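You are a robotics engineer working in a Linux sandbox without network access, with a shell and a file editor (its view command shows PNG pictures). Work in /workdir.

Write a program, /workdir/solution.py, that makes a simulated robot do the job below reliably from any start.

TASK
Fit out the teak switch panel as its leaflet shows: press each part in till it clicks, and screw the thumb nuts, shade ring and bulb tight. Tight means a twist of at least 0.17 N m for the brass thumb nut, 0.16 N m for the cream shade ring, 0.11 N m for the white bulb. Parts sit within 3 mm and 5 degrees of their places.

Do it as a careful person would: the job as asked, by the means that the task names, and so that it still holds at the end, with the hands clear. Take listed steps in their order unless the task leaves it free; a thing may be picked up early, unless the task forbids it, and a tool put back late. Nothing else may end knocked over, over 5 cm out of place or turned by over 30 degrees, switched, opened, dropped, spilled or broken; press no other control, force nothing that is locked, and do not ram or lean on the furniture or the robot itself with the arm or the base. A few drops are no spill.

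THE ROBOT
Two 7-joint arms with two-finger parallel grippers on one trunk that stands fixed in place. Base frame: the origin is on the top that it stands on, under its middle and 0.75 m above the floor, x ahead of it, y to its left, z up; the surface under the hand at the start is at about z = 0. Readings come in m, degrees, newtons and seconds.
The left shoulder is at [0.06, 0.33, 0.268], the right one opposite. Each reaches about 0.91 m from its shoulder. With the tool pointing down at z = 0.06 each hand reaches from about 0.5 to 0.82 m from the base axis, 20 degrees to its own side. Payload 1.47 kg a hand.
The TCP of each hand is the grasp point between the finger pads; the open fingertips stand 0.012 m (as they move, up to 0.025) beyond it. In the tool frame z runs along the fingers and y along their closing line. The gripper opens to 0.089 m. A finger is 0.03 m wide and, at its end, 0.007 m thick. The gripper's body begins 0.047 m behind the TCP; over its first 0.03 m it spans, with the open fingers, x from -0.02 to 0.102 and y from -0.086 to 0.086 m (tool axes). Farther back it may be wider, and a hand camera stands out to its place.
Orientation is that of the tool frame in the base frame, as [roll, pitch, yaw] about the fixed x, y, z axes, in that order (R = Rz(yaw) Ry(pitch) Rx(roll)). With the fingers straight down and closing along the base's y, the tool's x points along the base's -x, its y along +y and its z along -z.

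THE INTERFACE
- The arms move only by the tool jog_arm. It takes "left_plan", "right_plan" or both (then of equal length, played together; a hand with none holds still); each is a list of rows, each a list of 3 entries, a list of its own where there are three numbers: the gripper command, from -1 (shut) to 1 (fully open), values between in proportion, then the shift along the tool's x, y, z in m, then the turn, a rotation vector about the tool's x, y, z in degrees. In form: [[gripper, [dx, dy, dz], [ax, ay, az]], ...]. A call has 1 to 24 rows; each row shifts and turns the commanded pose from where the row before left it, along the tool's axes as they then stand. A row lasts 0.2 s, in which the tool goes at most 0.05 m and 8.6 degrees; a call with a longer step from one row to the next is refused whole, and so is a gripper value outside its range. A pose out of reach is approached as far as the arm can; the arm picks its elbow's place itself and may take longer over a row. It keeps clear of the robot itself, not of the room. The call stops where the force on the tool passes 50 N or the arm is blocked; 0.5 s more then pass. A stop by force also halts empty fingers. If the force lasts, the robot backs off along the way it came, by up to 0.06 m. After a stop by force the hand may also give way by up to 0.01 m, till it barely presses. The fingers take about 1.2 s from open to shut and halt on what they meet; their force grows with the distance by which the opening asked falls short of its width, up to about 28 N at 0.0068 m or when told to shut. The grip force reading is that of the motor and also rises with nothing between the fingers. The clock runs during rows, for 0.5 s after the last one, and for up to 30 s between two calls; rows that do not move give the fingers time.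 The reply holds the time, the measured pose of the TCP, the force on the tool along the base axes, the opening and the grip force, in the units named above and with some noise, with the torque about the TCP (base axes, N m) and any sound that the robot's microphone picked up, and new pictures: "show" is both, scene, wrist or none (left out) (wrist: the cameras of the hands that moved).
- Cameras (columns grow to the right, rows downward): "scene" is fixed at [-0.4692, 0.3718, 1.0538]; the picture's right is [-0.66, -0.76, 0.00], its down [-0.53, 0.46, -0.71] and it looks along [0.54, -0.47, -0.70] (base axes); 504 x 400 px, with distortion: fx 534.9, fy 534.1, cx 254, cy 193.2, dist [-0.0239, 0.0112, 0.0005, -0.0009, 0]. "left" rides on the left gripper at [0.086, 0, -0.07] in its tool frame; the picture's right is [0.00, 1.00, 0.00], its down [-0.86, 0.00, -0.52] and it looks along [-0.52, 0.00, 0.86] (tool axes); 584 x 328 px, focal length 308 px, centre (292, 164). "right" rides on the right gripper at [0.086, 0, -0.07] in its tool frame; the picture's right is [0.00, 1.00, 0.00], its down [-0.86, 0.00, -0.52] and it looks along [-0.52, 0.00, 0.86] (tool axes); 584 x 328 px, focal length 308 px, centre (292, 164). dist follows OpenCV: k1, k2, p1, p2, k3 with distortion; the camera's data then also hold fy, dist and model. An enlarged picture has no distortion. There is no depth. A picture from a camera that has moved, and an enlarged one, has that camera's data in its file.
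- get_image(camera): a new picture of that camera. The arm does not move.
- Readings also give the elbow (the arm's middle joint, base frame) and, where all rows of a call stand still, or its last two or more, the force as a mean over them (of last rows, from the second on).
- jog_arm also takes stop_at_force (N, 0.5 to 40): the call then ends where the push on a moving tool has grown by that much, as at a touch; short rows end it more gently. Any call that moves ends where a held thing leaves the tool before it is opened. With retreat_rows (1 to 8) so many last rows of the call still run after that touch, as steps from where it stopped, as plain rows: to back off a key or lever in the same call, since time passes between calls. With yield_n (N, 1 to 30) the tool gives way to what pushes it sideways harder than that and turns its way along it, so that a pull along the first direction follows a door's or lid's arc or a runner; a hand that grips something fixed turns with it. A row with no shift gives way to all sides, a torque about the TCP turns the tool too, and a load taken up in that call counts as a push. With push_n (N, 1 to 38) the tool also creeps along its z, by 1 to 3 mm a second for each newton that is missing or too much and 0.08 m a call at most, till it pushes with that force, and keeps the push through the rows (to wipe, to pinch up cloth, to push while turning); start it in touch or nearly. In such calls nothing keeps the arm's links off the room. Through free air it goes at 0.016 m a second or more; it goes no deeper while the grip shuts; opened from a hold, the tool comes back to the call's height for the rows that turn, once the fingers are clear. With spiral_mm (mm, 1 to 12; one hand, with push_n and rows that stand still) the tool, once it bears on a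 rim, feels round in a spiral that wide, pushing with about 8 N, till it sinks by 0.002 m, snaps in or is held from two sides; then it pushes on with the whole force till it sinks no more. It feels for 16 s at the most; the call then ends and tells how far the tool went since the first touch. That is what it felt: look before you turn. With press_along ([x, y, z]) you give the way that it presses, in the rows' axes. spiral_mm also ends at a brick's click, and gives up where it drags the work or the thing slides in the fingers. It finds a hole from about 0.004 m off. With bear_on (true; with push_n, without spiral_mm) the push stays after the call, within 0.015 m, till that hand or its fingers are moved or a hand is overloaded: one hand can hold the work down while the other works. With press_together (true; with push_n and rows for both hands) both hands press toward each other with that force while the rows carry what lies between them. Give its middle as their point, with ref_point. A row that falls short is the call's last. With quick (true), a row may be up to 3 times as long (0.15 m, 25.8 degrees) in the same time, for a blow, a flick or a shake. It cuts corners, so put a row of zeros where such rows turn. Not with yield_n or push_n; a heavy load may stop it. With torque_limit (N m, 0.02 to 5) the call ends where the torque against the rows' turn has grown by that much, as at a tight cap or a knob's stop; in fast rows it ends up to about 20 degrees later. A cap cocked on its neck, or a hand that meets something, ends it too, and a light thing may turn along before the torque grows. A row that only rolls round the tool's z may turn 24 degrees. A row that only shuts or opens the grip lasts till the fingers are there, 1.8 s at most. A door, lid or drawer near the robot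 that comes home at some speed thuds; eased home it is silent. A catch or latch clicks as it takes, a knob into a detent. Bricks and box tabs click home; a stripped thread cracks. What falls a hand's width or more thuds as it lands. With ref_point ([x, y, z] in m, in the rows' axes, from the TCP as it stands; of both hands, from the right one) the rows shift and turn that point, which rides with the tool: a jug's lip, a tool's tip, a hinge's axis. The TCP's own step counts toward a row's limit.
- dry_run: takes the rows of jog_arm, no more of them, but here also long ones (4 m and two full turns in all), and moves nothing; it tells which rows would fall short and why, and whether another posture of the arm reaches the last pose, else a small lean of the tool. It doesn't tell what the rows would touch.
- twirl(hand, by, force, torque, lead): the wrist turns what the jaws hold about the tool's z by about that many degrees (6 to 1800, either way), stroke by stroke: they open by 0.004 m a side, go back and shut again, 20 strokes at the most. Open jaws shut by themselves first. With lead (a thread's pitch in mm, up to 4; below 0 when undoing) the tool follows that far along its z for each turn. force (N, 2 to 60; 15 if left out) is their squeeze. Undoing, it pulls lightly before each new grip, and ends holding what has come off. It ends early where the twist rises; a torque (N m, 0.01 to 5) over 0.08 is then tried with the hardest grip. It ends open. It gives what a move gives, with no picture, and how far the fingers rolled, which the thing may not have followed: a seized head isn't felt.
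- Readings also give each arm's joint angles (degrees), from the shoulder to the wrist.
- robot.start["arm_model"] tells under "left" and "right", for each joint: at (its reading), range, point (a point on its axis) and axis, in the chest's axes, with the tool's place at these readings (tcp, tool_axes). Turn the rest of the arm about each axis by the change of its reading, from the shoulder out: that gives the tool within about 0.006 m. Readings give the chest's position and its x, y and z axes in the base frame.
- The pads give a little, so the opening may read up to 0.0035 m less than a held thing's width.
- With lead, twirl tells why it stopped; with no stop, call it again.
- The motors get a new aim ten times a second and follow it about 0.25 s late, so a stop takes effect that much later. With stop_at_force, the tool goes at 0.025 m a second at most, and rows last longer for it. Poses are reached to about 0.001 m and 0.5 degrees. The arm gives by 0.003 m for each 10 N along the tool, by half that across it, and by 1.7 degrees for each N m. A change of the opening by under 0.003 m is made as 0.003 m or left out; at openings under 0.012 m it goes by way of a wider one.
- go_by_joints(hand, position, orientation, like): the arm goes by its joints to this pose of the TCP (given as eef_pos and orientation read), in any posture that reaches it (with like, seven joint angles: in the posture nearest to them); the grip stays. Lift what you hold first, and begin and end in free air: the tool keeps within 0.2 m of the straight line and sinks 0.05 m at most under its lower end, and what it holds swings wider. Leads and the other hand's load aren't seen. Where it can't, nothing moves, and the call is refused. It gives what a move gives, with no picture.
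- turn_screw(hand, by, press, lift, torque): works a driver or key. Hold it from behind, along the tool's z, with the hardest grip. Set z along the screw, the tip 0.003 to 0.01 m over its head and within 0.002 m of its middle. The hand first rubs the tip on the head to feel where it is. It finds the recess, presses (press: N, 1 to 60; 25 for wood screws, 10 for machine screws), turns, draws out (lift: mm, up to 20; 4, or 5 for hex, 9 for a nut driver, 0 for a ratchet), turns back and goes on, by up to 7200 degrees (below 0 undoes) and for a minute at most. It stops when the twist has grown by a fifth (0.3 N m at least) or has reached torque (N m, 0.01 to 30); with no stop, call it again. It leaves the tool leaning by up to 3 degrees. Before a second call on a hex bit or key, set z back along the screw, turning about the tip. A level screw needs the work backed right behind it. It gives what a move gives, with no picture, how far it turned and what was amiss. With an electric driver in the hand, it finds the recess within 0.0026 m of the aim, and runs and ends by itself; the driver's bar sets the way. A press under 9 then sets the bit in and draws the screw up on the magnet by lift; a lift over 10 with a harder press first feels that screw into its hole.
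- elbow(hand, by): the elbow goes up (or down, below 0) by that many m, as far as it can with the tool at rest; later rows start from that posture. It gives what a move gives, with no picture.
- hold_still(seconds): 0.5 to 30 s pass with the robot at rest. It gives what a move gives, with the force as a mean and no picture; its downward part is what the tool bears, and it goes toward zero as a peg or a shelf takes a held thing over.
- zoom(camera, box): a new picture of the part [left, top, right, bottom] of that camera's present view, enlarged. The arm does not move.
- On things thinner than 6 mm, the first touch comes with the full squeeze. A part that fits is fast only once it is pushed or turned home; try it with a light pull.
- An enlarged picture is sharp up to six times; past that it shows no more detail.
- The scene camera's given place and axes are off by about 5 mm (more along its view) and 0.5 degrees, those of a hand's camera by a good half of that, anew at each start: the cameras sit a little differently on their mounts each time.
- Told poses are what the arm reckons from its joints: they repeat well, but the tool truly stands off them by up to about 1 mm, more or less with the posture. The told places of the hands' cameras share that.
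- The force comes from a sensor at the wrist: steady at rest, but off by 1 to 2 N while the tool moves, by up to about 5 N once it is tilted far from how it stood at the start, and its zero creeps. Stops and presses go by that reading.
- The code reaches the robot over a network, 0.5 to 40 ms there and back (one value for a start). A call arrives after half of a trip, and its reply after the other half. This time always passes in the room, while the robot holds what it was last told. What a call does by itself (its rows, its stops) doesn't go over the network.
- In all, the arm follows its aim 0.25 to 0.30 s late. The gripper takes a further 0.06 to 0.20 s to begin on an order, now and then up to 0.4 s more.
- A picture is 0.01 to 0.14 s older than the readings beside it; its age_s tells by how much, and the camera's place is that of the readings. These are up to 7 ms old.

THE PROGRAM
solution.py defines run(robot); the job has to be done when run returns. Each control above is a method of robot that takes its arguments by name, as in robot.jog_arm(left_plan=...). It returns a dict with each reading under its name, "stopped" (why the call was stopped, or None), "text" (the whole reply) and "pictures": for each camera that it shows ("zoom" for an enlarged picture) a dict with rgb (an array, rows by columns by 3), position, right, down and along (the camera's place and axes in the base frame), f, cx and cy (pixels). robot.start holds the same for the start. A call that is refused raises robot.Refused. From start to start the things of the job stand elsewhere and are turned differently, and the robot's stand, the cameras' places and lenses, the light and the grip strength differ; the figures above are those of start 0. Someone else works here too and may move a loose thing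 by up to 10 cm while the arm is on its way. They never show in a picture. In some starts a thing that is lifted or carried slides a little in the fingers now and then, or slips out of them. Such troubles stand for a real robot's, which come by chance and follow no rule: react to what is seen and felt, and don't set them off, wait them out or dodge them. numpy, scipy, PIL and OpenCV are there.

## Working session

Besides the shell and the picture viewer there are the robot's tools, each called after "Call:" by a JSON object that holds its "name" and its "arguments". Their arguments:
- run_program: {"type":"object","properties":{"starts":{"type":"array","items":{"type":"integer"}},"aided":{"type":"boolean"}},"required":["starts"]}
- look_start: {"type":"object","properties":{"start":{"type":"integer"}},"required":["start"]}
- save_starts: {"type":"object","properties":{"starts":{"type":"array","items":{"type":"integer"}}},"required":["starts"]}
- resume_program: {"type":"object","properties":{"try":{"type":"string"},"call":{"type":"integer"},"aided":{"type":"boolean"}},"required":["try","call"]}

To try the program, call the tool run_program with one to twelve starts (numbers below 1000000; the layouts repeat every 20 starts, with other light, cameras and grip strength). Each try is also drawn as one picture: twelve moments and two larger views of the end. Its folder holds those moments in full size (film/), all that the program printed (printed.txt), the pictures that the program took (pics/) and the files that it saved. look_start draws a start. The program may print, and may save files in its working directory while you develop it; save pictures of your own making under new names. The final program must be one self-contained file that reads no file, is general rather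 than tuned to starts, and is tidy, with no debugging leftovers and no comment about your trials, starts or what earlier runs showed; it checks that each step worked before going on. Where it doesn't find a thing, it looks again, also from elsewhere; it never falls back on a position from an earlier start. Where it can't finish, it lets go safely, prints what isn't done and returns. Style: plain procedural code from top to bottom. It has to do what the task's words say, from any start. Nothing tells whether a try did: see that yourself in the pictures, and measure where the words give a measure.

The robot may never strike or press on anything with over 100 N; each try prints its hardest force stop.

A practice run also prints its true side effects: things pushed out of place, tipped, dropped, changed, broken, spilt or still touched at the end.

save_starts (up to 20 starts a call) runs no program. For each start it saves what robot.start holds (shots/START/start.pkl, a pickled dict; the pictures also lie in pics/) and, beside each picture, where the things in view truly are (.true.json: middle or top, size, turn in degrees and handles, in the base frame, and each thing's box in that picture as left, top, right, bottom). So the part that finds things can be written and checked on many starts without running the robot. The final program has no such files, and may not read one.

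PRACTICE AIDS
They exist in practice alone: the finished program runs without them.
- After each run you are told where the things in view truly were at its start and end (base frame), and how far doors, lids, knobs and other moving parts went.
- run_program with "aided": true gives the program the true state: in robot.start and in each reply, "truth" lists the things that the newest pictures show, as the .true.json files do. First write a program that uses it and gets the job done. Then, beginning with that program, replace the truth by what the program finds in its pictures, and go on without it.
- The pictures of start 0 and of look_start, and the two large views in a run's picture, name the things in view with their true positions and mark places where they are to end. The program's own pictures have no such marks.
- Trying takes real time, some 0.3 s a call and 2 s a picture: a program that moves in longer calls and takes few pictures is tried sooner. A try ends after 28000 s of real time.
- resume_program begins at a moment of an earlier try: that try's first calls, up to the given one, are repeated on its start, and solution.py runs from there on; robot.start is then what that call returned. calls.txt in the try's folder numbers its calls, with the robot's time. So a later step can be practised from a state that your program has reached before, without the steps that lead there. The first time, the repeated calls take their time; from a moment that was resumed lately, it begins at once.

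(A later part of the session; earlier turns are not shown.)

```bash
cd /workdir/dev; ls; wc -l g1.py r0.py k1.py p0.py c0.py v0.py d0.py l0.py j0.py x5.py x6.py; cat mk.sh; cat x6.py
```

```text
a.py
c0.py
c0_old.py
d0.py
d0_old.py
data.py
e1.py
e10.py
e11.py
e12.py
e13.py
e14.py
e2.py
e3.py
e4.py
e5.py
e6.py
e7.py
e8.py
e9.py
ed.py
g0.py
g1.py
j0.py
k0.py
k1.py
l0.py
m0.py
meas.py
mk.sh
p0.py
pst.py
r0.py
rec.py
sheet.py
sm.py
t1.py
t10.py
t11.py
t12.py
t2.py
t3.py
t4.py
t5.py
t6.py
t7.py
t8.py
t9.py
v0.py
w0.py
w1.py
x0.py
x1.py
x2.py
x3.py
x4.py
x5.py
x6.py
   124 g1.py
   156 r0.py
    55 k1.py
   158 p0.py
   385 c0.py
   184 v0.py
   296 d0.py
   224 l0.py
   549 j0.py
    24 x5.py
    42 x6.py
  2197 total
#!/bin/bash
cd /workdir/dev
cat g1.py r0.py k1.py p0.py c0.py v0.py d0.py l0.py j0.py x5.py $@ | grep -v '^from [a-z][0-9] import' | grep -v DEVONLY > ../solution.py
python3 -m py_compile ../solution.py; python3 -m pyflakes ../solution.py 2>/dev/null | head
import re
def run(robot):
    state.update(robot=robot, reading=robot.start)
    for hand in HANDS:
        state["aim"][hand], state["grip"][hand] = tool_pose(hand), -1.0
    state["grip"]["right"]=1.0
    log(state["reading"]["left_elbow"],easiest_posture("left",tool_pose("left")))
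    t0=time.time()
    for by in (0.05,0.05,0.1):
        r=call("elbow",hand="left",by=by); log(r["left_elbow"])
    log(time.time()-t0)
    def goj(hand,pose):
        try:
            call("go_by_joints", hand=hand, position=pose[:3, 3].tolist(), like=easiest_posture(hand, pose)["joints"].tolist(),
             orientation=Rotation.from_matrix(pose[:3, :3]).as_euler("xyz", degrees=True).tolist())
        except robot.Refused as e: log("REFUSED",e)
    jog("left",[raised(tool_pose("left"),0.1)])
    rng=np.random.default_rng(0); data=[]
    def probe(hand,count,bearings):
        n=0; t0=time.time()
        while n<count:
            r=rng.uniform(0.07,0.15); b=rng.uniform(*bearings); z=rng.uniform(0.025,0.07)
            lean=rng.uniform(0,56); dirn=b+rng.uniform(-100,100)
            tool=shift(*SHOULDER["right"][:2],z)@turn("z",b)@shift(r)@turn("z",dirn-b)@turn("y",lean)@turn("z",rng.choice([0,180])+rng.uniform(-1,1)*(8 if lean>25 else 90))@turn("x",180)
            op=rng.choice([0.0,0.04,0.06])
            p=easiest_posture(hand,tool)
            if p is None or p["strain"]>5: continue
            c=clearance(carried(tool,hand_points(op)),trunk(),0.1)
            if c<-0.005 or c>0.05: continue
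            via=shift(*(turn("z",b)[:3,0]*0.09+[0,0,0.06]))@tool
            poses=route(hand,state["aim"][hand],via,0.15,(0.24,0.42))+[tool]
            rows=rows_through(state["aim"][hand],poses,grip_command(op),1.0,170)
            try: t=robot.dry_run(**{hand+"_plan":rows})["text"]
            except robot.Refused as e: continue
            data.append((hand,tool,op,len(rows),t)); n+=1
        log(hand,count,time.time()-t0)
    goj("left",station("left",-50,0.4,0.25,0))
    probe("left",120,(-10,130))
    goj("left",station("left",20,0.4,0.3,0)); goj("left",station("left",90,0.5,0.3,0))
    goj("right",station("right",-70,0.4,0.3,0)); goj("right",station("right",0,0.33,0.25,0))
    probe("right",200,(-130,130))
    pickle.dump(data,open('probe.pkl','wb'))
```

```bash
cd /workdir/dev; cat g1.py r0.py k1.py p0.py
```

```text
import functools
import heapq
import itertools

import cv2
import numpy as np
from scipy.optimize import least_squares
from scipy.spatial import ConvexHull
from scipy.spatial.transform import Rotation

MM = 0.001
UP = np.array([0.0, 0.0, 1.0])

# ---------------------------------------------------------------- poses


def turn(axis, degrees):
    """4x4 turn about the x, y or z axis."""
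    pose = np.eye(4)
    i, j = {"x": (1, 2), "y": (2, 0), "z": (0, 1)}[axis]
    c, s = np.cos(np.radians(degrees)), np.sin(np.radians(degrees))
    pose[i, i], pose[i, j], pose[j, i], pose[j, j] = c, -s, s, c
    return pose


def shift(x=0.0, y=0.0, z=0.0):
    pose = np.eye(4)
    pose[:3, 3] = x, y, z
    return pose


def step_pose(step):
    """Pose from three shifts (m) and a rotation vector (rad)."""
    pose = shift(*step[:3])
    pose[:3, :3] = cv2.Rodrigues(np.array(step[3:], float))[0]
    return pose


def pose_step(pose):
    return np.r_[pose[:3, 3], Rotation.from_matrix(pose[:3, :3]).as_rotvec()]


def inverse(pose):
    back = np.eye(4)
    back[:3, :3] = pose[:3, :3].T
    back[:3, 3] = -pose[:3, :3].T @ pose[:3, 3]
    return back


def carried(pose, points):
    return np.asarray(points) @ pose[:3, :3].T + pose[:3, 3]


def apart(a, b):
    """Distance (m) and angle (degrees) between two poses."""
    cosine = (np.sum(a[:3, :3] * b[:3, :3]) - 1) / 2
    return np.linalg.norm(a[:3, 3] - b[:3, 3]), np.degrees(np.arccos(np.clip(cosine, -1, 1)))


def heading(direction):
    return np.degrees(np.arctan2(direction[1], direction[0]))


# ---------------------------------------------------------------- shapes (given in mm)


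def oblong(width, depth, z, radius=0.01, x=0.0, y=0.0):
    angles = np.radians([0, 45, 90] if radius > 0.5 else [45])
    points = []
    for quarter, (sx, sy) in enumerate([(1, 1), (-1, 1), (-1, -1), (1, -1)]):
        for a in angles + quarter * np.pi / 2:
            points.append([x + sx * (width / 2 - radius) + radius * np.cos(a),
                           y + sy * (depth / 2 - radius) + radius * np.sin(a), z])
    return np.array(points) * MM


def circle(radius, z, x=0.0, y=0.0):
    a = np.linspace(0, 2 * np.pi, 24 if radius > 4.5 else 12, endpoint=False)
    return np.stack([x + radius * np.cos(a), y + radius * np.sin(a), z + 0 * a], 1) * MM


def block(width, depth, low, high, radius=2.0, bevels=(0.0, 0.0), taper=0.0):
    """Corner points of a block with rounded uprights and bevelled lower and upper rims."""
    levels = [(low, bevels[0]), (low + bevels[0], 0), (high - bevels[1], taper), (high, taper + bevels[1])]
    return np.vstack([oblong(width - 2 * less, depth - 2 * less, z, max(radius - less + taper, 0.6))
                      for z, less in levels])


def turned(profile, x=0.0, y=0.0):
    """Corner points of a round body from (radius, height) pairs."""
    return np.vstack([circle(radius, z, x, y) for radius, z in profile])


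def convex_body(points):
    """Faces and edges of the hull of some points; each edge knows the normals on its two sides."""
    hull = ConvexHull(points)
    normals = hull.equations[:, :3]
    edges = []
    for face, (corners, neighbours) in enumerate(zip(hull.simplices, hull.neighbors)):
        for k, other in enumerate(neighbours):
            if other > face and normals[face] @ normals[other] < 0.99999:
                edges.append([points[corners[k - 1]], points[corners[k - 2]], normals[face], normals[other]])
    return {"points": points[hull.vertices], "planes": np.unique(hull.equations.round(6), axis=0),
            "edges": np.array(edges)}


def make_shape(bodies, marks=()):
    """A shape of convex bodies; marks are closed outlines, anticlockwise as seen from outside."""
    bodies = [convex_body(points) for points in bodies]
    edges = [body["edges"] for body in bodies]
    for outline in marks:
        following = np.roll(outline, -1, 0)
        normal = np.cross(outline, following).sum(0)
        normal = np.tile(normal / np.linalg.norm(normal), (len(outline), 1))
        edges.append(np.stack([outline, following, normal, normal], 1))
    edges = np.vstack(edges)
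    bend = np.sum(edges[:, 2] * edges[:, 3], 1)
    points = np.vstack([body["points"] for body in bodies])
    middle = (points.min(0) + points.max(0)) / 2
    return {"bodies": bodies, "marks": marks, "edges": edges, "sharp": (bend < 0.4) | (bend > 0.99999),
            "points": points, "low": points.min(0), "high": points.max(0), "middle": middle, "radius": np.linalg.norm(points - middle, axis=1).max()}


def log(*a): pass  # DEVONLY
from g1 import *

# ---------------------------------------------------------------- moving the arms

HANDS = ("left", "right")
WIDEST = 0.0887
SHOULDER = {"left": np.array([0.06, 0.33, 0.268]), "right": np.array([0.06, -0.33, 0.268])}
state = {"aim": {}, "grip": {}, "told mount": {}, "mount": {}, "table tint": {}, "things": [], "held": None,
         "decks": ["rack", "cover strip"], "busy": "right", "calibrated": [], "clicks": 0}


class Setback(Exception):
    """Something didn't go as meant; the step is tried again from a fresh look."""


def tool_pose(hand):
    reading = state["reading"]
    pose = shift(*reading[hand + "_eef_pos"])
    pose[:3, :3] = Rotation.from_euler("xyz", reading[hand + "_orientation"], degrees=True).as_matrix()
    return pose


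def finger_gap(hand):
    return state["reading"][hand + "_finger_gap"]


def tip_reach(gap):
    """How far the fingertips stand beyond the TCP at this opening."""
    return np.sqrt(0.055 ** 2 - (0.0355 - (WIDEST - gap) / 2) ** 2) - 0.030


def raised(pose, height):
    return shift(z=height) @ pose


def call(control, **arguments):
    """Runs a control that gives readings, and keeps them."""
    state["reading"] = getattr(state["robot"], control)(**arguments)
    state["clicks"] += any(line.startswith("heard") and ("snap" in line or "click" in line)
                           for line in state["reading"]["text"].splitlines())
    for hand in HANDS:
        distance, angle = apart(state["aim"][hand], tool_pose(hand))
        if distance > 0.002 or angle > 1.2:
            state["aim"][hand] = tool_pose(hand)
    trace(control, arguments)  # DEV
    return state["reading"]


def rows_through(start, poses, grip, pace, swing):
    """Rows that take the tool straight from pose to pose, each at most pace (m) and swing (degrees) long."""
    rows = []
    for goal in poses:
        step = pose_step(inverse(start) @ goal)
        count = int(max(1, np.ceil(np.linalg.norm(step[:3]) / pace), np.ceil(np.degrees(np.linalg.norm(step[3:])) / swing)))
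        for done in range(count):
            along = Rotation.from_rotvec(-step[3:] * done / count).apply(step[:3]) / count
            rows.append([grip, along.tolist(), (np.degrees(step[3:]) / count).tolist()])
        start = goal
    return rows


def still_rows(hand, count):
    return [[state["grip"][hand], [0.0, 0.0, 0.0], [0.0, 0.0, 0.0]]] * count


def play(hand, poses, pace, rest, **options):
    """Sends the rows that lead through the poses; tells whether they all ran."""
    rows = rows_through(state["aim"][hand], poses, state["grip"][hand], pace, 8.4) + still_rows(hand, rest)
    for first in range(0, len(rows), 24):
        state["aim"][hand] = poses[-1]
        if call("jog_arm", **{hand + "_plan": rows[first:first + 24]}, **options)["stopped"]:
            state["aim"][hand] = tool_pose(hand)
            return False
    return True


def jog(hand, poses, pace=0.045, rest=1, **options):
    """Moves the tool through the poses and makes up for a small miss; tells whether it got to the last one."""
    if not play(hand, poses, pace, rest, **options):
        return False
    for again in (not options, not options, False):
        distance, angle = apart(poses[-1], tool_pose(hand))
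        if not again or (distance < 0.002 and angle < 1.2) or distance > 0.025 or angle > 10:
            break
        log("SETTLE", round(distance, 4), round(angle, 1))  # DEV
        hold(hand, 1)
        state["aim"][hand] = tool_pose(hand)
        if not play(hand, poses[-1:], 0.01, 1):
            return False
    return distance < 0.003 and angle < 2


def hold(hand, count=2, **options):
    reply = call("jog_arm", **{hand + "_plan": still_rows(hand, count)}, **options)
    if options:
        state["aim"][hand] = tool_pose(hand)
    return reply


def push(hand, force, count=6, **options):
    """Presses straight down with this force; the tool gives way sideways, so that nothing is wedged or dragged."""
    hold(hand, count, push_n=force, press_along=(-tool_pose(hand)[2, :3]).tolist(), **(options or {"yield_n": 1}))


def grip_command(opening):
    return float(np.clip(2 * opening / WIDEST - 1, -1, 1))


def set_fingers(hand, opening):
    state["grip"][hand] = grip_command(opening)
    return hold(hand, 1)


def in_reach(hand, poses):
    """Asks the robot whether the tool can go straight through these poses."""
    rows = rows_through(state["aim"][hand], poses, state["grip"][hand], 1.0, 170)
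    try:
        answer = state["robot"].dry_run(**{hand + "_plan": rows})["text"]
    except state["robot"].Refused as e:
        log("   dry refused", len(rows), str(e)[:100])  # DEV
        return False
    if "fall short" in answer: log("   dry", answer[:200])  # DEV
    return "fall short" not in answer


def polar(hand, pose):
    """A tool pose as bearing, radius and height from the shoulder's column, roll, and lean."""
    out = pose[:2, 3] - SHOULDER[hand][:2]
    bearing = heading(out)
    axes = (turn("z", -bearing) @ pose @ turn("x", 180))[:3, :3]
    lean = np.cross(UP, axes[:, 2])
    lean *= np.arccos(np.clip(axes[2, 2], -1, 1)) / (np.linalg.norm(lean) + 1e-12)
    roll = heading(Rotation.from_rotvec(-lean).apply(axes[:, 0]))
    return np.array([bearing, np.linalg.norm(out), pose[2, 3], roll, lean[0], lean[1]])


def from_polar(hand, values):
    bearing, radius, height, roll, lean_x, lean_y = values
    column = shift(*SHOULDER[hand][:2], height) @ turn("z", bearing)
    return column @ step_pose([radius, 0, 0, lean_x, lean_y, 0]) @ turn("z", roll) @ turn("x", 180)


def route(hand, start, goal, height, radii):
    """Poses from start to goal: straight up, round the shoulder's column, and straight down."""
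    first, last = polar(hand, start), polar(hand, goal)
    if abs(first[3]) > 150 and start is state["aim"][hand]:
        wound = state["reading"][hand + "_joint angles"][6] * (1 if hand == "left" else -1)
        first[3] += 360 * np.round((wound - first[3]) / 360)
    first[2], last[2] = max(first[2], height), max(last[2], height)
    stops = [first]
    steps = int(max(abs(last[0] - first[0]) / 30, abs(last[3] - first[3]) / 100))
    for share in np.arange(1, steps + 1) / (steps + 1):
        stops.append(first + share * (last - first))
        stops[-1][1] = np.clip(stops[-1][1], *radii)
    poses = [from_polar(hand, values) for values in stops + [last]]
    return poses[int(start[2, 3] >= height):len(poses) - int(goal[2, 3] >= height)] + [goal]
from r0 import *

# ---------------------------------------------------------------- the arm's postures

JOINT_RANGE = np.array([[-172, 172], [-115, 116], [-172, 172], [5, 180.7], [-172, 172], [-5, 175], [-170, 170]])
UPPER_ARM = np.array([0.0525, 0.0, 0.293])
FOREARM = np.array([-0.0775, 0.0, 0.3425])
WRIST = np.array([-0.076, 0.0, 0.247])
JOINT_SENSE = {"left": np.array([-1, 1, -1, 1, -1, 1, -1]), "right": np.ones(7)}


def turns(axis, degrees):
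    return Rotation.from_euler(axis, np.reshape(degrees, (-1, 1)), degrees=True).as_matrix()


def easiest_posture(hand, tool):
    """The elbow-up joint angles for a tool pose, their strain, and where elbow and wrist lie; None out of reach."""
    shoulder = SHOULDER[hand]
    roll = np.arange(-168.0, 169, 3)
    wrist_axes = tool[:3, :3] @ turns("z", -roll - 180)
    line = tool[:3, 3] - wrist_axes @ WRIST - shoulder
    span = np.linalg.norm(line, axis=1)
    line /= span[:, None]
    upper, fore = np.linalg.norm(UPPER_ARM), np.linalg.norm(FOREARM)
    crook = np.arctan2(UPPER_ARM[0], UPPER_ARM[2]) - np.arctan2(FOREARM[0], FOREARM[2])
    bend = np.arccos(np.clip((span ** 2 - upper ** 2 - fore ** 2) / (2 * upper * fore), -1, 1)) + crook
    inner = UPPER_ARM + turns("y", np.degrees(bend)) @ FOREARM
    lean = np.arctan2(inner[:, 0], inner[:, 2])
    along = np.sum(wrist_axes[:, :, 1] * line, 1)
    side = wrist_axes[:, :, 1] - along[:, None] * line
    size = np.linalg.norm(side, axis=1) + 1e-9
    side /= size[:, None]
    cosine = -along / size / np.tan(bend - lean)
    best = None
    for way in (1, -1):
        sine = way * np.sqrt(np.clip(1 - cosine ** 2, 0, 1))
        normal = side * np.clip(cosine, -1, 1)[:, None] + np.cross(line, side) * sine[:, None]
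        arm = np.stack([normal, np.cross(line, normal), line], 2) @ turns("y", -np.degrees(lean))
        rest = (arm @ turns("y", np.degrees(bend))).transpose(0, 2, 1) @ wrist_axes
        flip = np.where(arm[:, 2, 0] < 0, 1, -1)
        joints = np.degrees([np.arctan2(flip * arm[:, 1, 2], flip * arm[:, 0, 2]),
                             flip * np.arccos(np.clip(arm[:, 2, 2], -1, 1)),
                             np.arctan2(flip * arm[:, 2, 1], -flip * arm[:, 2, 0]), bend,
                             np.arctan2(-rest[:, 0, 1], rest[:, 1, 1]), np.arctan2(-rest[:, 2, 0], rest[:, 2, 2]),
                             np.radians(roll)]).T
        room = np.minimum(joints - JOINT_RANGE[:, 0], JOINT_RANGE[:, 1] - joints)
        strain = (joints[:, 2] / 50) ** 2 + (joints[:, 4] / 100) ** 2
        strain += np.sum(np.exp(-room / [9, 9, 9, 4, 9, 9, 20]), 1)
        strain += np.exp((span - upper - fore) / 0.015) * 2
        strain[(room.min(1) < 0) | (np.abs(cosine) > 1) | (span > upper + fore - 0.002)] = np.inf
        k = strain.argmin()
        if np.isfinite(strain[k]) and (best is None or strain[k] < best["strain"]):
            best = {"joints": joints[k] * JOINT_SENSE[hand], "strain": strain[k],
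                    "elbow": shoulder + arm[k] @ UPPER_ARM, "wrist": shoulder + line[k] * span[k]}
    return best
from k1 import *

# ---------------------------------------------------------------- the parts (mm, z up from the foot)


def side_marks(width, places, breadth, low, high):
    """Outlines of the brass contacts on both long sides of a leg."""
    outlines = []
    for y in places:
        outline = np.array([[width / 2, y + dy * breadth / 2, z]
                            for dy, z in ((-1, low), (1, low), (1, high), (-1, high))]) * MM
        outlines += [outline, outline * [-1, -1, 1]]
    return outlines


def dome(radius, middle, height, angles):
    return [(radius * np.cos(a), middle + height * np.sin(a)) for a in np.radians(angles)]


def pins(radius, length):
    return [turned([(radius - 0.6, 0), (radius, 1), (radius, length)], x) for x in (-9.5, 9.5)]


def module_shape(top):
    return make_shape([block(20.2, 38.2, 0, 18, 1.5, (2, 0)), block(24, 46, 18, 30.2, 1.7, (1, 1)), top],
                      side_marks(20.2, (-10.1, 10.1), 5.4, 7.5, 12.3))


BOARD_TOP = 33
SLOTS = [-117 + 29 * number for number in range(7)]
STUDS = (-143, 83)
NEAR_ROW, FAR_ROW = -45, 38
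BOARD = make_shape(
    [block(330, 160, 0, BOARD_TOP, 4), turned([(27, BOARD_TOP), (27, 40.7), (23.5, 44.2)], 112, FAR_ROW),
     turned([(18, 44.2), (18, 66.5), (17, 67.5)], 112, FAR_ROW)]
    + [turned([(radius, low), (radius, high)], x, NEAR_ROW)
       for x in STUDS for radius, low, high in ((8, BOARD_TOP, 45.5), (2.8, 45.5, 68))],
    [oblong(21, 39, BOARD_TOP, x=x, y=NEAR_ROW) for x in SLOTS] + [oblong(39, 39, BOARD_TOP, x=134, y=NEAR_ROW)]
    + [oblong(47, 39, BOARD_TOP, x=x, y=FAR_ROW) for x in (-38, 26)]
    + [oblong(23, 45, BOARD_TOP, x=x, y=FAR_ROW) for x in (-135, -95)] + [circle(14.3, 67.5, 112, FAR_ROW)])
RACK = make_shape([block(170, 56, 0, 22, 3)],
                  [circle(13.7, 22, 58)] + [circle(3, 22, x + side) for x in (2, -60) for side in (-9.5, 9.5)])

# The least and the most by which a colour is lighter, warmer and greener than the table.
COLOURS = {"table": ((-0.8, -0.09, -0.03), (0.27, 0.09, 0.03)), "teak": ((-0.9, 0.15, -0.12), (0.2, 0.6, -0.02)),
           "oak": ((-0.6, 0.1, 0.0), (0.4, 0.6, 0.12)), "cream": ((0.12, -0.24, -0.02), (0.8, -0.05, 0.05)),
           "white": ((-0.2, -2, -0.25), (2, -0.2, 0.03)), "grey": ((-0.7, -0.6, -0.09), (0.45, -0.2, 0.02)),
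           "black": ((-4, -0.7, -0.11), (0.0, -0.16, 0.02)), "plain": ((-4, -0.7, -0.11), (2, -0.16, 0.02)),
           "brown": ((-2, -0.25, -0.22), (0.1, 0.55, -0.075)), "red": ((-2, 0, -1), (0.5, 2, -0.22)),
           "brass": ((-1.5, -0.3, 0.075), (1.5, 2, 0.6)), "green": ((-2, -0.9, 0.07), (1, -0.05, 1)),
           "blue": ((-1, -3, -0.5), (1, -0.62, 0.3)), "dark": ((-5, -2, -0.3), (-0.2, 2, 0.07))}


def side_grip(bearing, width, half, low, high, cost=0.0, middle=0):
    """Two opposite faces to hold a part by: how far apart, half their breadth, their lower and upper end, their middle."""
    return {"frame": turn("z", bearing), "width": width, "half": half, "low": low, "high": high, "cost": cost,
            "middle": middle, "deepest": low + 2}


def end_grip(length):
    """A hold on a plug that lies flat, between its pins and its head."""
    return dict(side_grip(0, length, 9, -3, 3, 3), frame=shift(z=length / 2 * MM) @ turn("x", 90), deepest=-99)


# "turns" is how many turns about z look alike (0: round), "entry" how far above its seat a part first touches (mm),
# "solid" how much of its outline its colour fills, "rests" what it can lie on, and "deck" the height of a flat top.
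# "thread" holds the pitch (mm), the twist to ask for (N m), the squeeze (N) and the thread's length (mm).
MODULE_GRIPS = [side_grip(0, 46, 11, 18, 30), side_grip(90, 24, 22, 18, 30)]
SWITCH = {"shape": module_shape(block(13, 23.6, 30.2, 44, 2, (0, 1), 1.2)), "turns": 2, "entry": 17.5,
          "grips": MODULE_GRIPS + [side_grip(90, 12.6, 10, 31, 44, 0.8), side_grip(0, 23, 5, 31, 44, 1.5)]}
SOCKET = {"shape": make_shape([block(45.5, 37.6, 0, 17.7, 1.5, (1.5, 0)), block(52, 46, 17.7, 30, 3)],
                              [circle(2.75, 30, x) for x in (-9.5, 9.5)] + [circle(2.4, 30.2, 0, y) for y in (-17, 17)]),
          "turns": 2, "rests": "foot flank side head", "entry": 17.5,
          "grips": [side_grip(0, 46, 23, 18, 30), side_grip(90, 52, 20, 18, 30)]}
KINDS = {
    "board": {"shape": BOARD, "colour": "teak", "turns": 1, "solid": 0.6, "deck": BOARD_TOP},
    "rack": {"shape": RACK, "colour": "oak", "turns": 1, "solid": 0.5, "deck": 22},
    "cover strip": {"shape": make_shape([block(250, 54, 0, 10, 4.4)],
                                        [oblong(16, 28, 10, x=29 * number) for number in range(-3, 4)]
                                        + [circle(3.1, 10, x) for x in (-113, 113)]),
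                    "colour": "cream", "turns": 2, "solid": 0.6, "deck": 10, "entry": 23,
                    "grips": [side_grip(0, 54, 20, 0, 10, abs(x) / 25, x) for x in (0, -25, 25, -50, 50)]},
    "red module": dict(SWITCH, colour="red"),
    "white module": dict(SWITCH, colour="white"),
    "brown module": dict(SWITCH, colour="brown"),
    "bell module": {"shape": module_shape(turned([(6.3, 30.2), (6, 43), (5.2, 44)])), "colour": "black", "turns": 2,
                    "entry": 17.5, "grips": MODULE_GRIPS + [side_grip(bearing, 12.3, 2, 31, 44, 2) for bearing in (0, 90)]},
    "thumb nut": {"shape": make_shape([turned([(7.9, 0), (7.9, 6.4)]), turned([(11.85, 6.4), (11.85, 18)])],
                                      [circle(3.15, 18), circle(3.15, 0)[::-1]]),
                  "colour": "brass", "turns": 0, "rests": "foot side head", "entry": 12, "thread": (1.0, 0.24, 15, 6),
                  "grips": [side_grip(0, 23.7, 2, 6.5, 18)]},
    "fuse carrier": {"shape": make_shape([block(22.3, 44.3, 0, 18, 1.5, (1.5, 0)), block(28, 52, 18, 29.5, 3.2, (1.2, 1.8)),
                                          block(15.8, 41.2, 29.5, 44.2, 4, (0, 1.5), 1)],
                                         side_marks(22.3, (-14, 14), 7, 4.5, 14)
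                                         + [circle(4.6, 44.4, 0, y) for y in (-11, 11)]),
                     "colour": "white", "turns": 2, "entry": 17.5,
                     "grips": [side_grip(0, 52, 11, 18, 29), side_grip(90, 28, 23, 18, 29),
                               side_grip(90, 15.5, 17, 30, 44, 0.6), side_grip(0, 41, 5, 30, 44, 1)]},
    "white socket": dict(SOCKET, colour="white"),
    "brown socket": dict(SOCKET, colour="brown"),
    "shade ring": {"shape": make_shape([turned([(26.75, 0), (26.75, 16)])], [circle(18.9, 16), circle(18.9, 0)[::-1]]),
                   "colour": "cream", "turns": 0, "rests": "foot side", "solid": 0.3, "entry": 23,
                   "thread": (2.0, 0.23, 15, 3.5), "grips": [side_grip(0, 53.5, 2, 1, 16)]},
    "regulator": {"shape": make_shape([block(37.5, 37.5, 0, 18, 1.5, (1.5, 0)), block(46, 46, 18, 30, 3.4, (1, 1)),
                                       turned([(3, 30), (3, 41), (2, 42)])]),
                  "colour": "grey", "turns": 4, "rests": "foot side", "entry": 17.5,
                  "grips": [side_grip(bearing, 46, 20, 18, 30) for bearing in (0, 90)]},
    "bulb": {"shape": make_shape([turned([(11.1, 0), (12.6, 2), (12.6, 21.5)]),
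                                  turned([(13.5, 21.5), (15.8, 32.8), (18.8, 41.8)]),
                                  turned([(18.8, 41.8)] + dome(22.9, 54.8, 23.2, [-18, 0, 20, 40, 60, 80]))]),
             "colour": "white", "turns": 0, "rests": "foot side", "entry": 21, "thread": (3.0, 0.16, 12, 6),
             "grips": [side_grip(0, 45.8, 3, 46, 62)]},
    "knob": {"shape": make_shape([turned([(14, 0), (13.2, 20)])], [circle(9, 20), circle(3.2, 0)[::-1]]),
             "colour": "plain", "turns": 0, "rests": "foot side head", "solid": 0.7, "entry": 11,
             "grips": [side_grip(0, 28, 2, 2, 20)]},
    "charger": {"shape": make_shape(pins(1.9, 16.5) + [block(36, 22, 16.5, 60, 4, (1.5, 1.5))]), "colour": "black",
                "turns": 2, "rests": "side flank head", "entry": 16,
                "grips": [side_grip(90, 36, 9, 19, 58), side_grip(0, 22, 15, 19, 58), end_grip(60)]},
    "night light": {"shape": make_shape(pins(2.3, 15.6) + [block(36, 26, 15.6, 35.4, 5.6, (1.5, 2)),
                                                           turned([(12.2, 35.4)] + dome(12.4, 50, 12, [0, 25, 50, 75]))]),
                    "colour": "green", "turns": 2, "rests": "foot side flank", "entry": 16,
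                    "grips": [side_grip(90, 36, 9, 17, 34), side_grip(0, 26, 14, 17, 34), end_grip(62)]},
}

# The leaflet's steps: the parts of each, and where their feet sit on the board (x, y, z in mm).
ROW = ["red", "white", "white", "brown", "white", "brown", "bell"]
STEPS = [[(colour + " module", (x, NEAR_ROW, 15)) for colour, x in zip(ROW, SLOTS)],
         [("cover strip", (-30, NEAR_ROW, 46))],
         [("thumb nut", (x, NEAR_ROW, 56)) for x in STUDS],
         [("fuse carrier", (x, FAR_ROW, 15)) for x in (-135, -95)],
         [("white socket", (-38, FAR_ROW, 15.5)), ("brown socket", (26, FAR_ROW, 15.5))],
         [("shade ring", (112, FAR_ROW, 44.2)), ("regulator", (134, NEAR_ROW, 15))],
         [("bulb", (112, FAR_ROW, 46)), ("knob", (134, NEAR_ROW, 45.5))],
         [("charger", (-38, FAR_ROW, 29.5)), ("night light", (26, FAR_ROW, 29.5))]]


def rest_poses(name):
    """The ways a kind of thing can lie on a level face, the usual one first, each with the headings that tell it apart."""
    kind = KINDS[name]
    shape, turns = kind["shape"], kind["turns"]
    if "deck" in kind:
        return [(np.eye(4), np.arange(0, 360 / turns, 3))]
    planes = ConvexHull(shape["points"]).equations
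    ways = {"foot": np.eye(4), "side": turn("x", 90), "head": turn("x", 180), "flank": turn("y", 90)}
    rests = []
    for way in [ways[word] for word in kind.get("rests", "foot flank side").split()]:
        rate = planes[:, :3] @ -way[2, :3]
        face = planes[np.argmax(rate / -(planes[:, :3] @ shape["middle"] + planes[:, 3]))]
        pose = np.eye(4)
        pose[:3, :3] = Rotation.align_vectors([-UP], [way[:3, :3] @ face[:3]])[0].as_matrix() @ way[:3, :3]
        pose = shift(*-carried(pose, shape["middle"])[:2], -face[3]) @ pose
        level = abs(pose[2, 2]) > 0.99
        rests.append((pose, np.arange(0, (360 / turns if turns else 1) if level else 360, 12)))
    return rests


PARTS = [name for name in KINDS if "deck" not in KINDS[name]]
RESTS = {name: rest_poses(name) for name in KINDS}
```

Call:
{"name": "resume_program", "arguments": {"try": "runs/026_start10", "call": 297, "aided": true}}

```text
start 10: the program ran to its end; ended at 376 s after 333 calls; force stops 0; side effects: sb gang5 is still touched; picture: runs/027_start10/film.png
truly, at the start (base frame, m): teak board middle [0.292, -0.258, 0.034], turned -88.0 degrees; cream cover strip middle [0.425, -0.22, 0.005], turned -90.0 degrees; red indicator module middle [0.363, -0.032, 0.022], turned 115.0 degrees; white switch module middle [0.057, -0.201, 0.022], turned -26.0 degrees; white switch module middle [0.115, -0.011, 0.022], turned -34.0 degrees; brown switch module middle [0.239, 0.117, 0.022], turned -51.0 degrees; white switch module middle [0.192, 0.189, 0.022], turned -50.0 degrees; brown switch module middle [0.111, -0.11, 0.022], turned -36.0 degrees; black bell push module middle [0.381, 0.025, 0.022], turned 63.0 degrees; brass thumb nut middle [0.33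, 0.087, 0.009], turned 126.0 degrees; brass thumb nut middle [0.463, 0.2, 0.009], turned -151.0 degrees; porcelain fuse carrier middle [0.066, 0.162, 0.022], turned 102.0 degrees; porcelain fuse carrier middle [0.293, -0.036, 0.022], turned -75.0 degrees; white socket module middle [0.152, -0.426, 0.015], turned -95.0 degrees; black charger middle [0.433, -0.349, 0.02], turned -32.0 degrees; green night light middle [0.308, -0.473, 0.031], turned -175.0 degrees
truly, at the end (base frame, m): teak board middle [0.292, -0.258, 0.034], turned -88.0 degrees; cream cover strip middle [0.425, -0.22, 0.005], turned -90.0 degrees; red indicator module middle [0.244, -0.142, 0.037], turned 92.0 degrees; white switch module middle [0.245, -0.171, 0.037], turned -88.0 degrees; white switch module middle [0.245, -0.201, 0.038], turned -88.0 degrees; brown switch module middle [0.246, -0.23, 0.038], turned -88.0 degrees; white switch module middle [0.246, -0.258, 0.175], turned 92.0 degrees; brown switch module middle [0.111, -0.11, 0.022], turned -36.0 degrees; black bell push module middle [0.381, 0.025, 0.022], turned 63.0 degrees; brass thumb nut middle [0.463, 0.2, 0.009], turned -151.0 degrees; porcelain fuse carrier middle [0.066, 0.162, 0.022], turned 102.0 degrees; porcelain fuse carrier middle [0.293, -0.036, 0.022], turned -75.0 degrees; white socket module middle [0.152, -0.426, 0.015], turned -95.0 degrees; brown socket module middle [0.191, -0.664, 0.015], turned -24.0 degrees; black charger middle [0.433, -0.349, 0.02], turned -32.0 degrees; green night light middle [0.308, -0.473, 0.031], turned -175.0 degrees
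```

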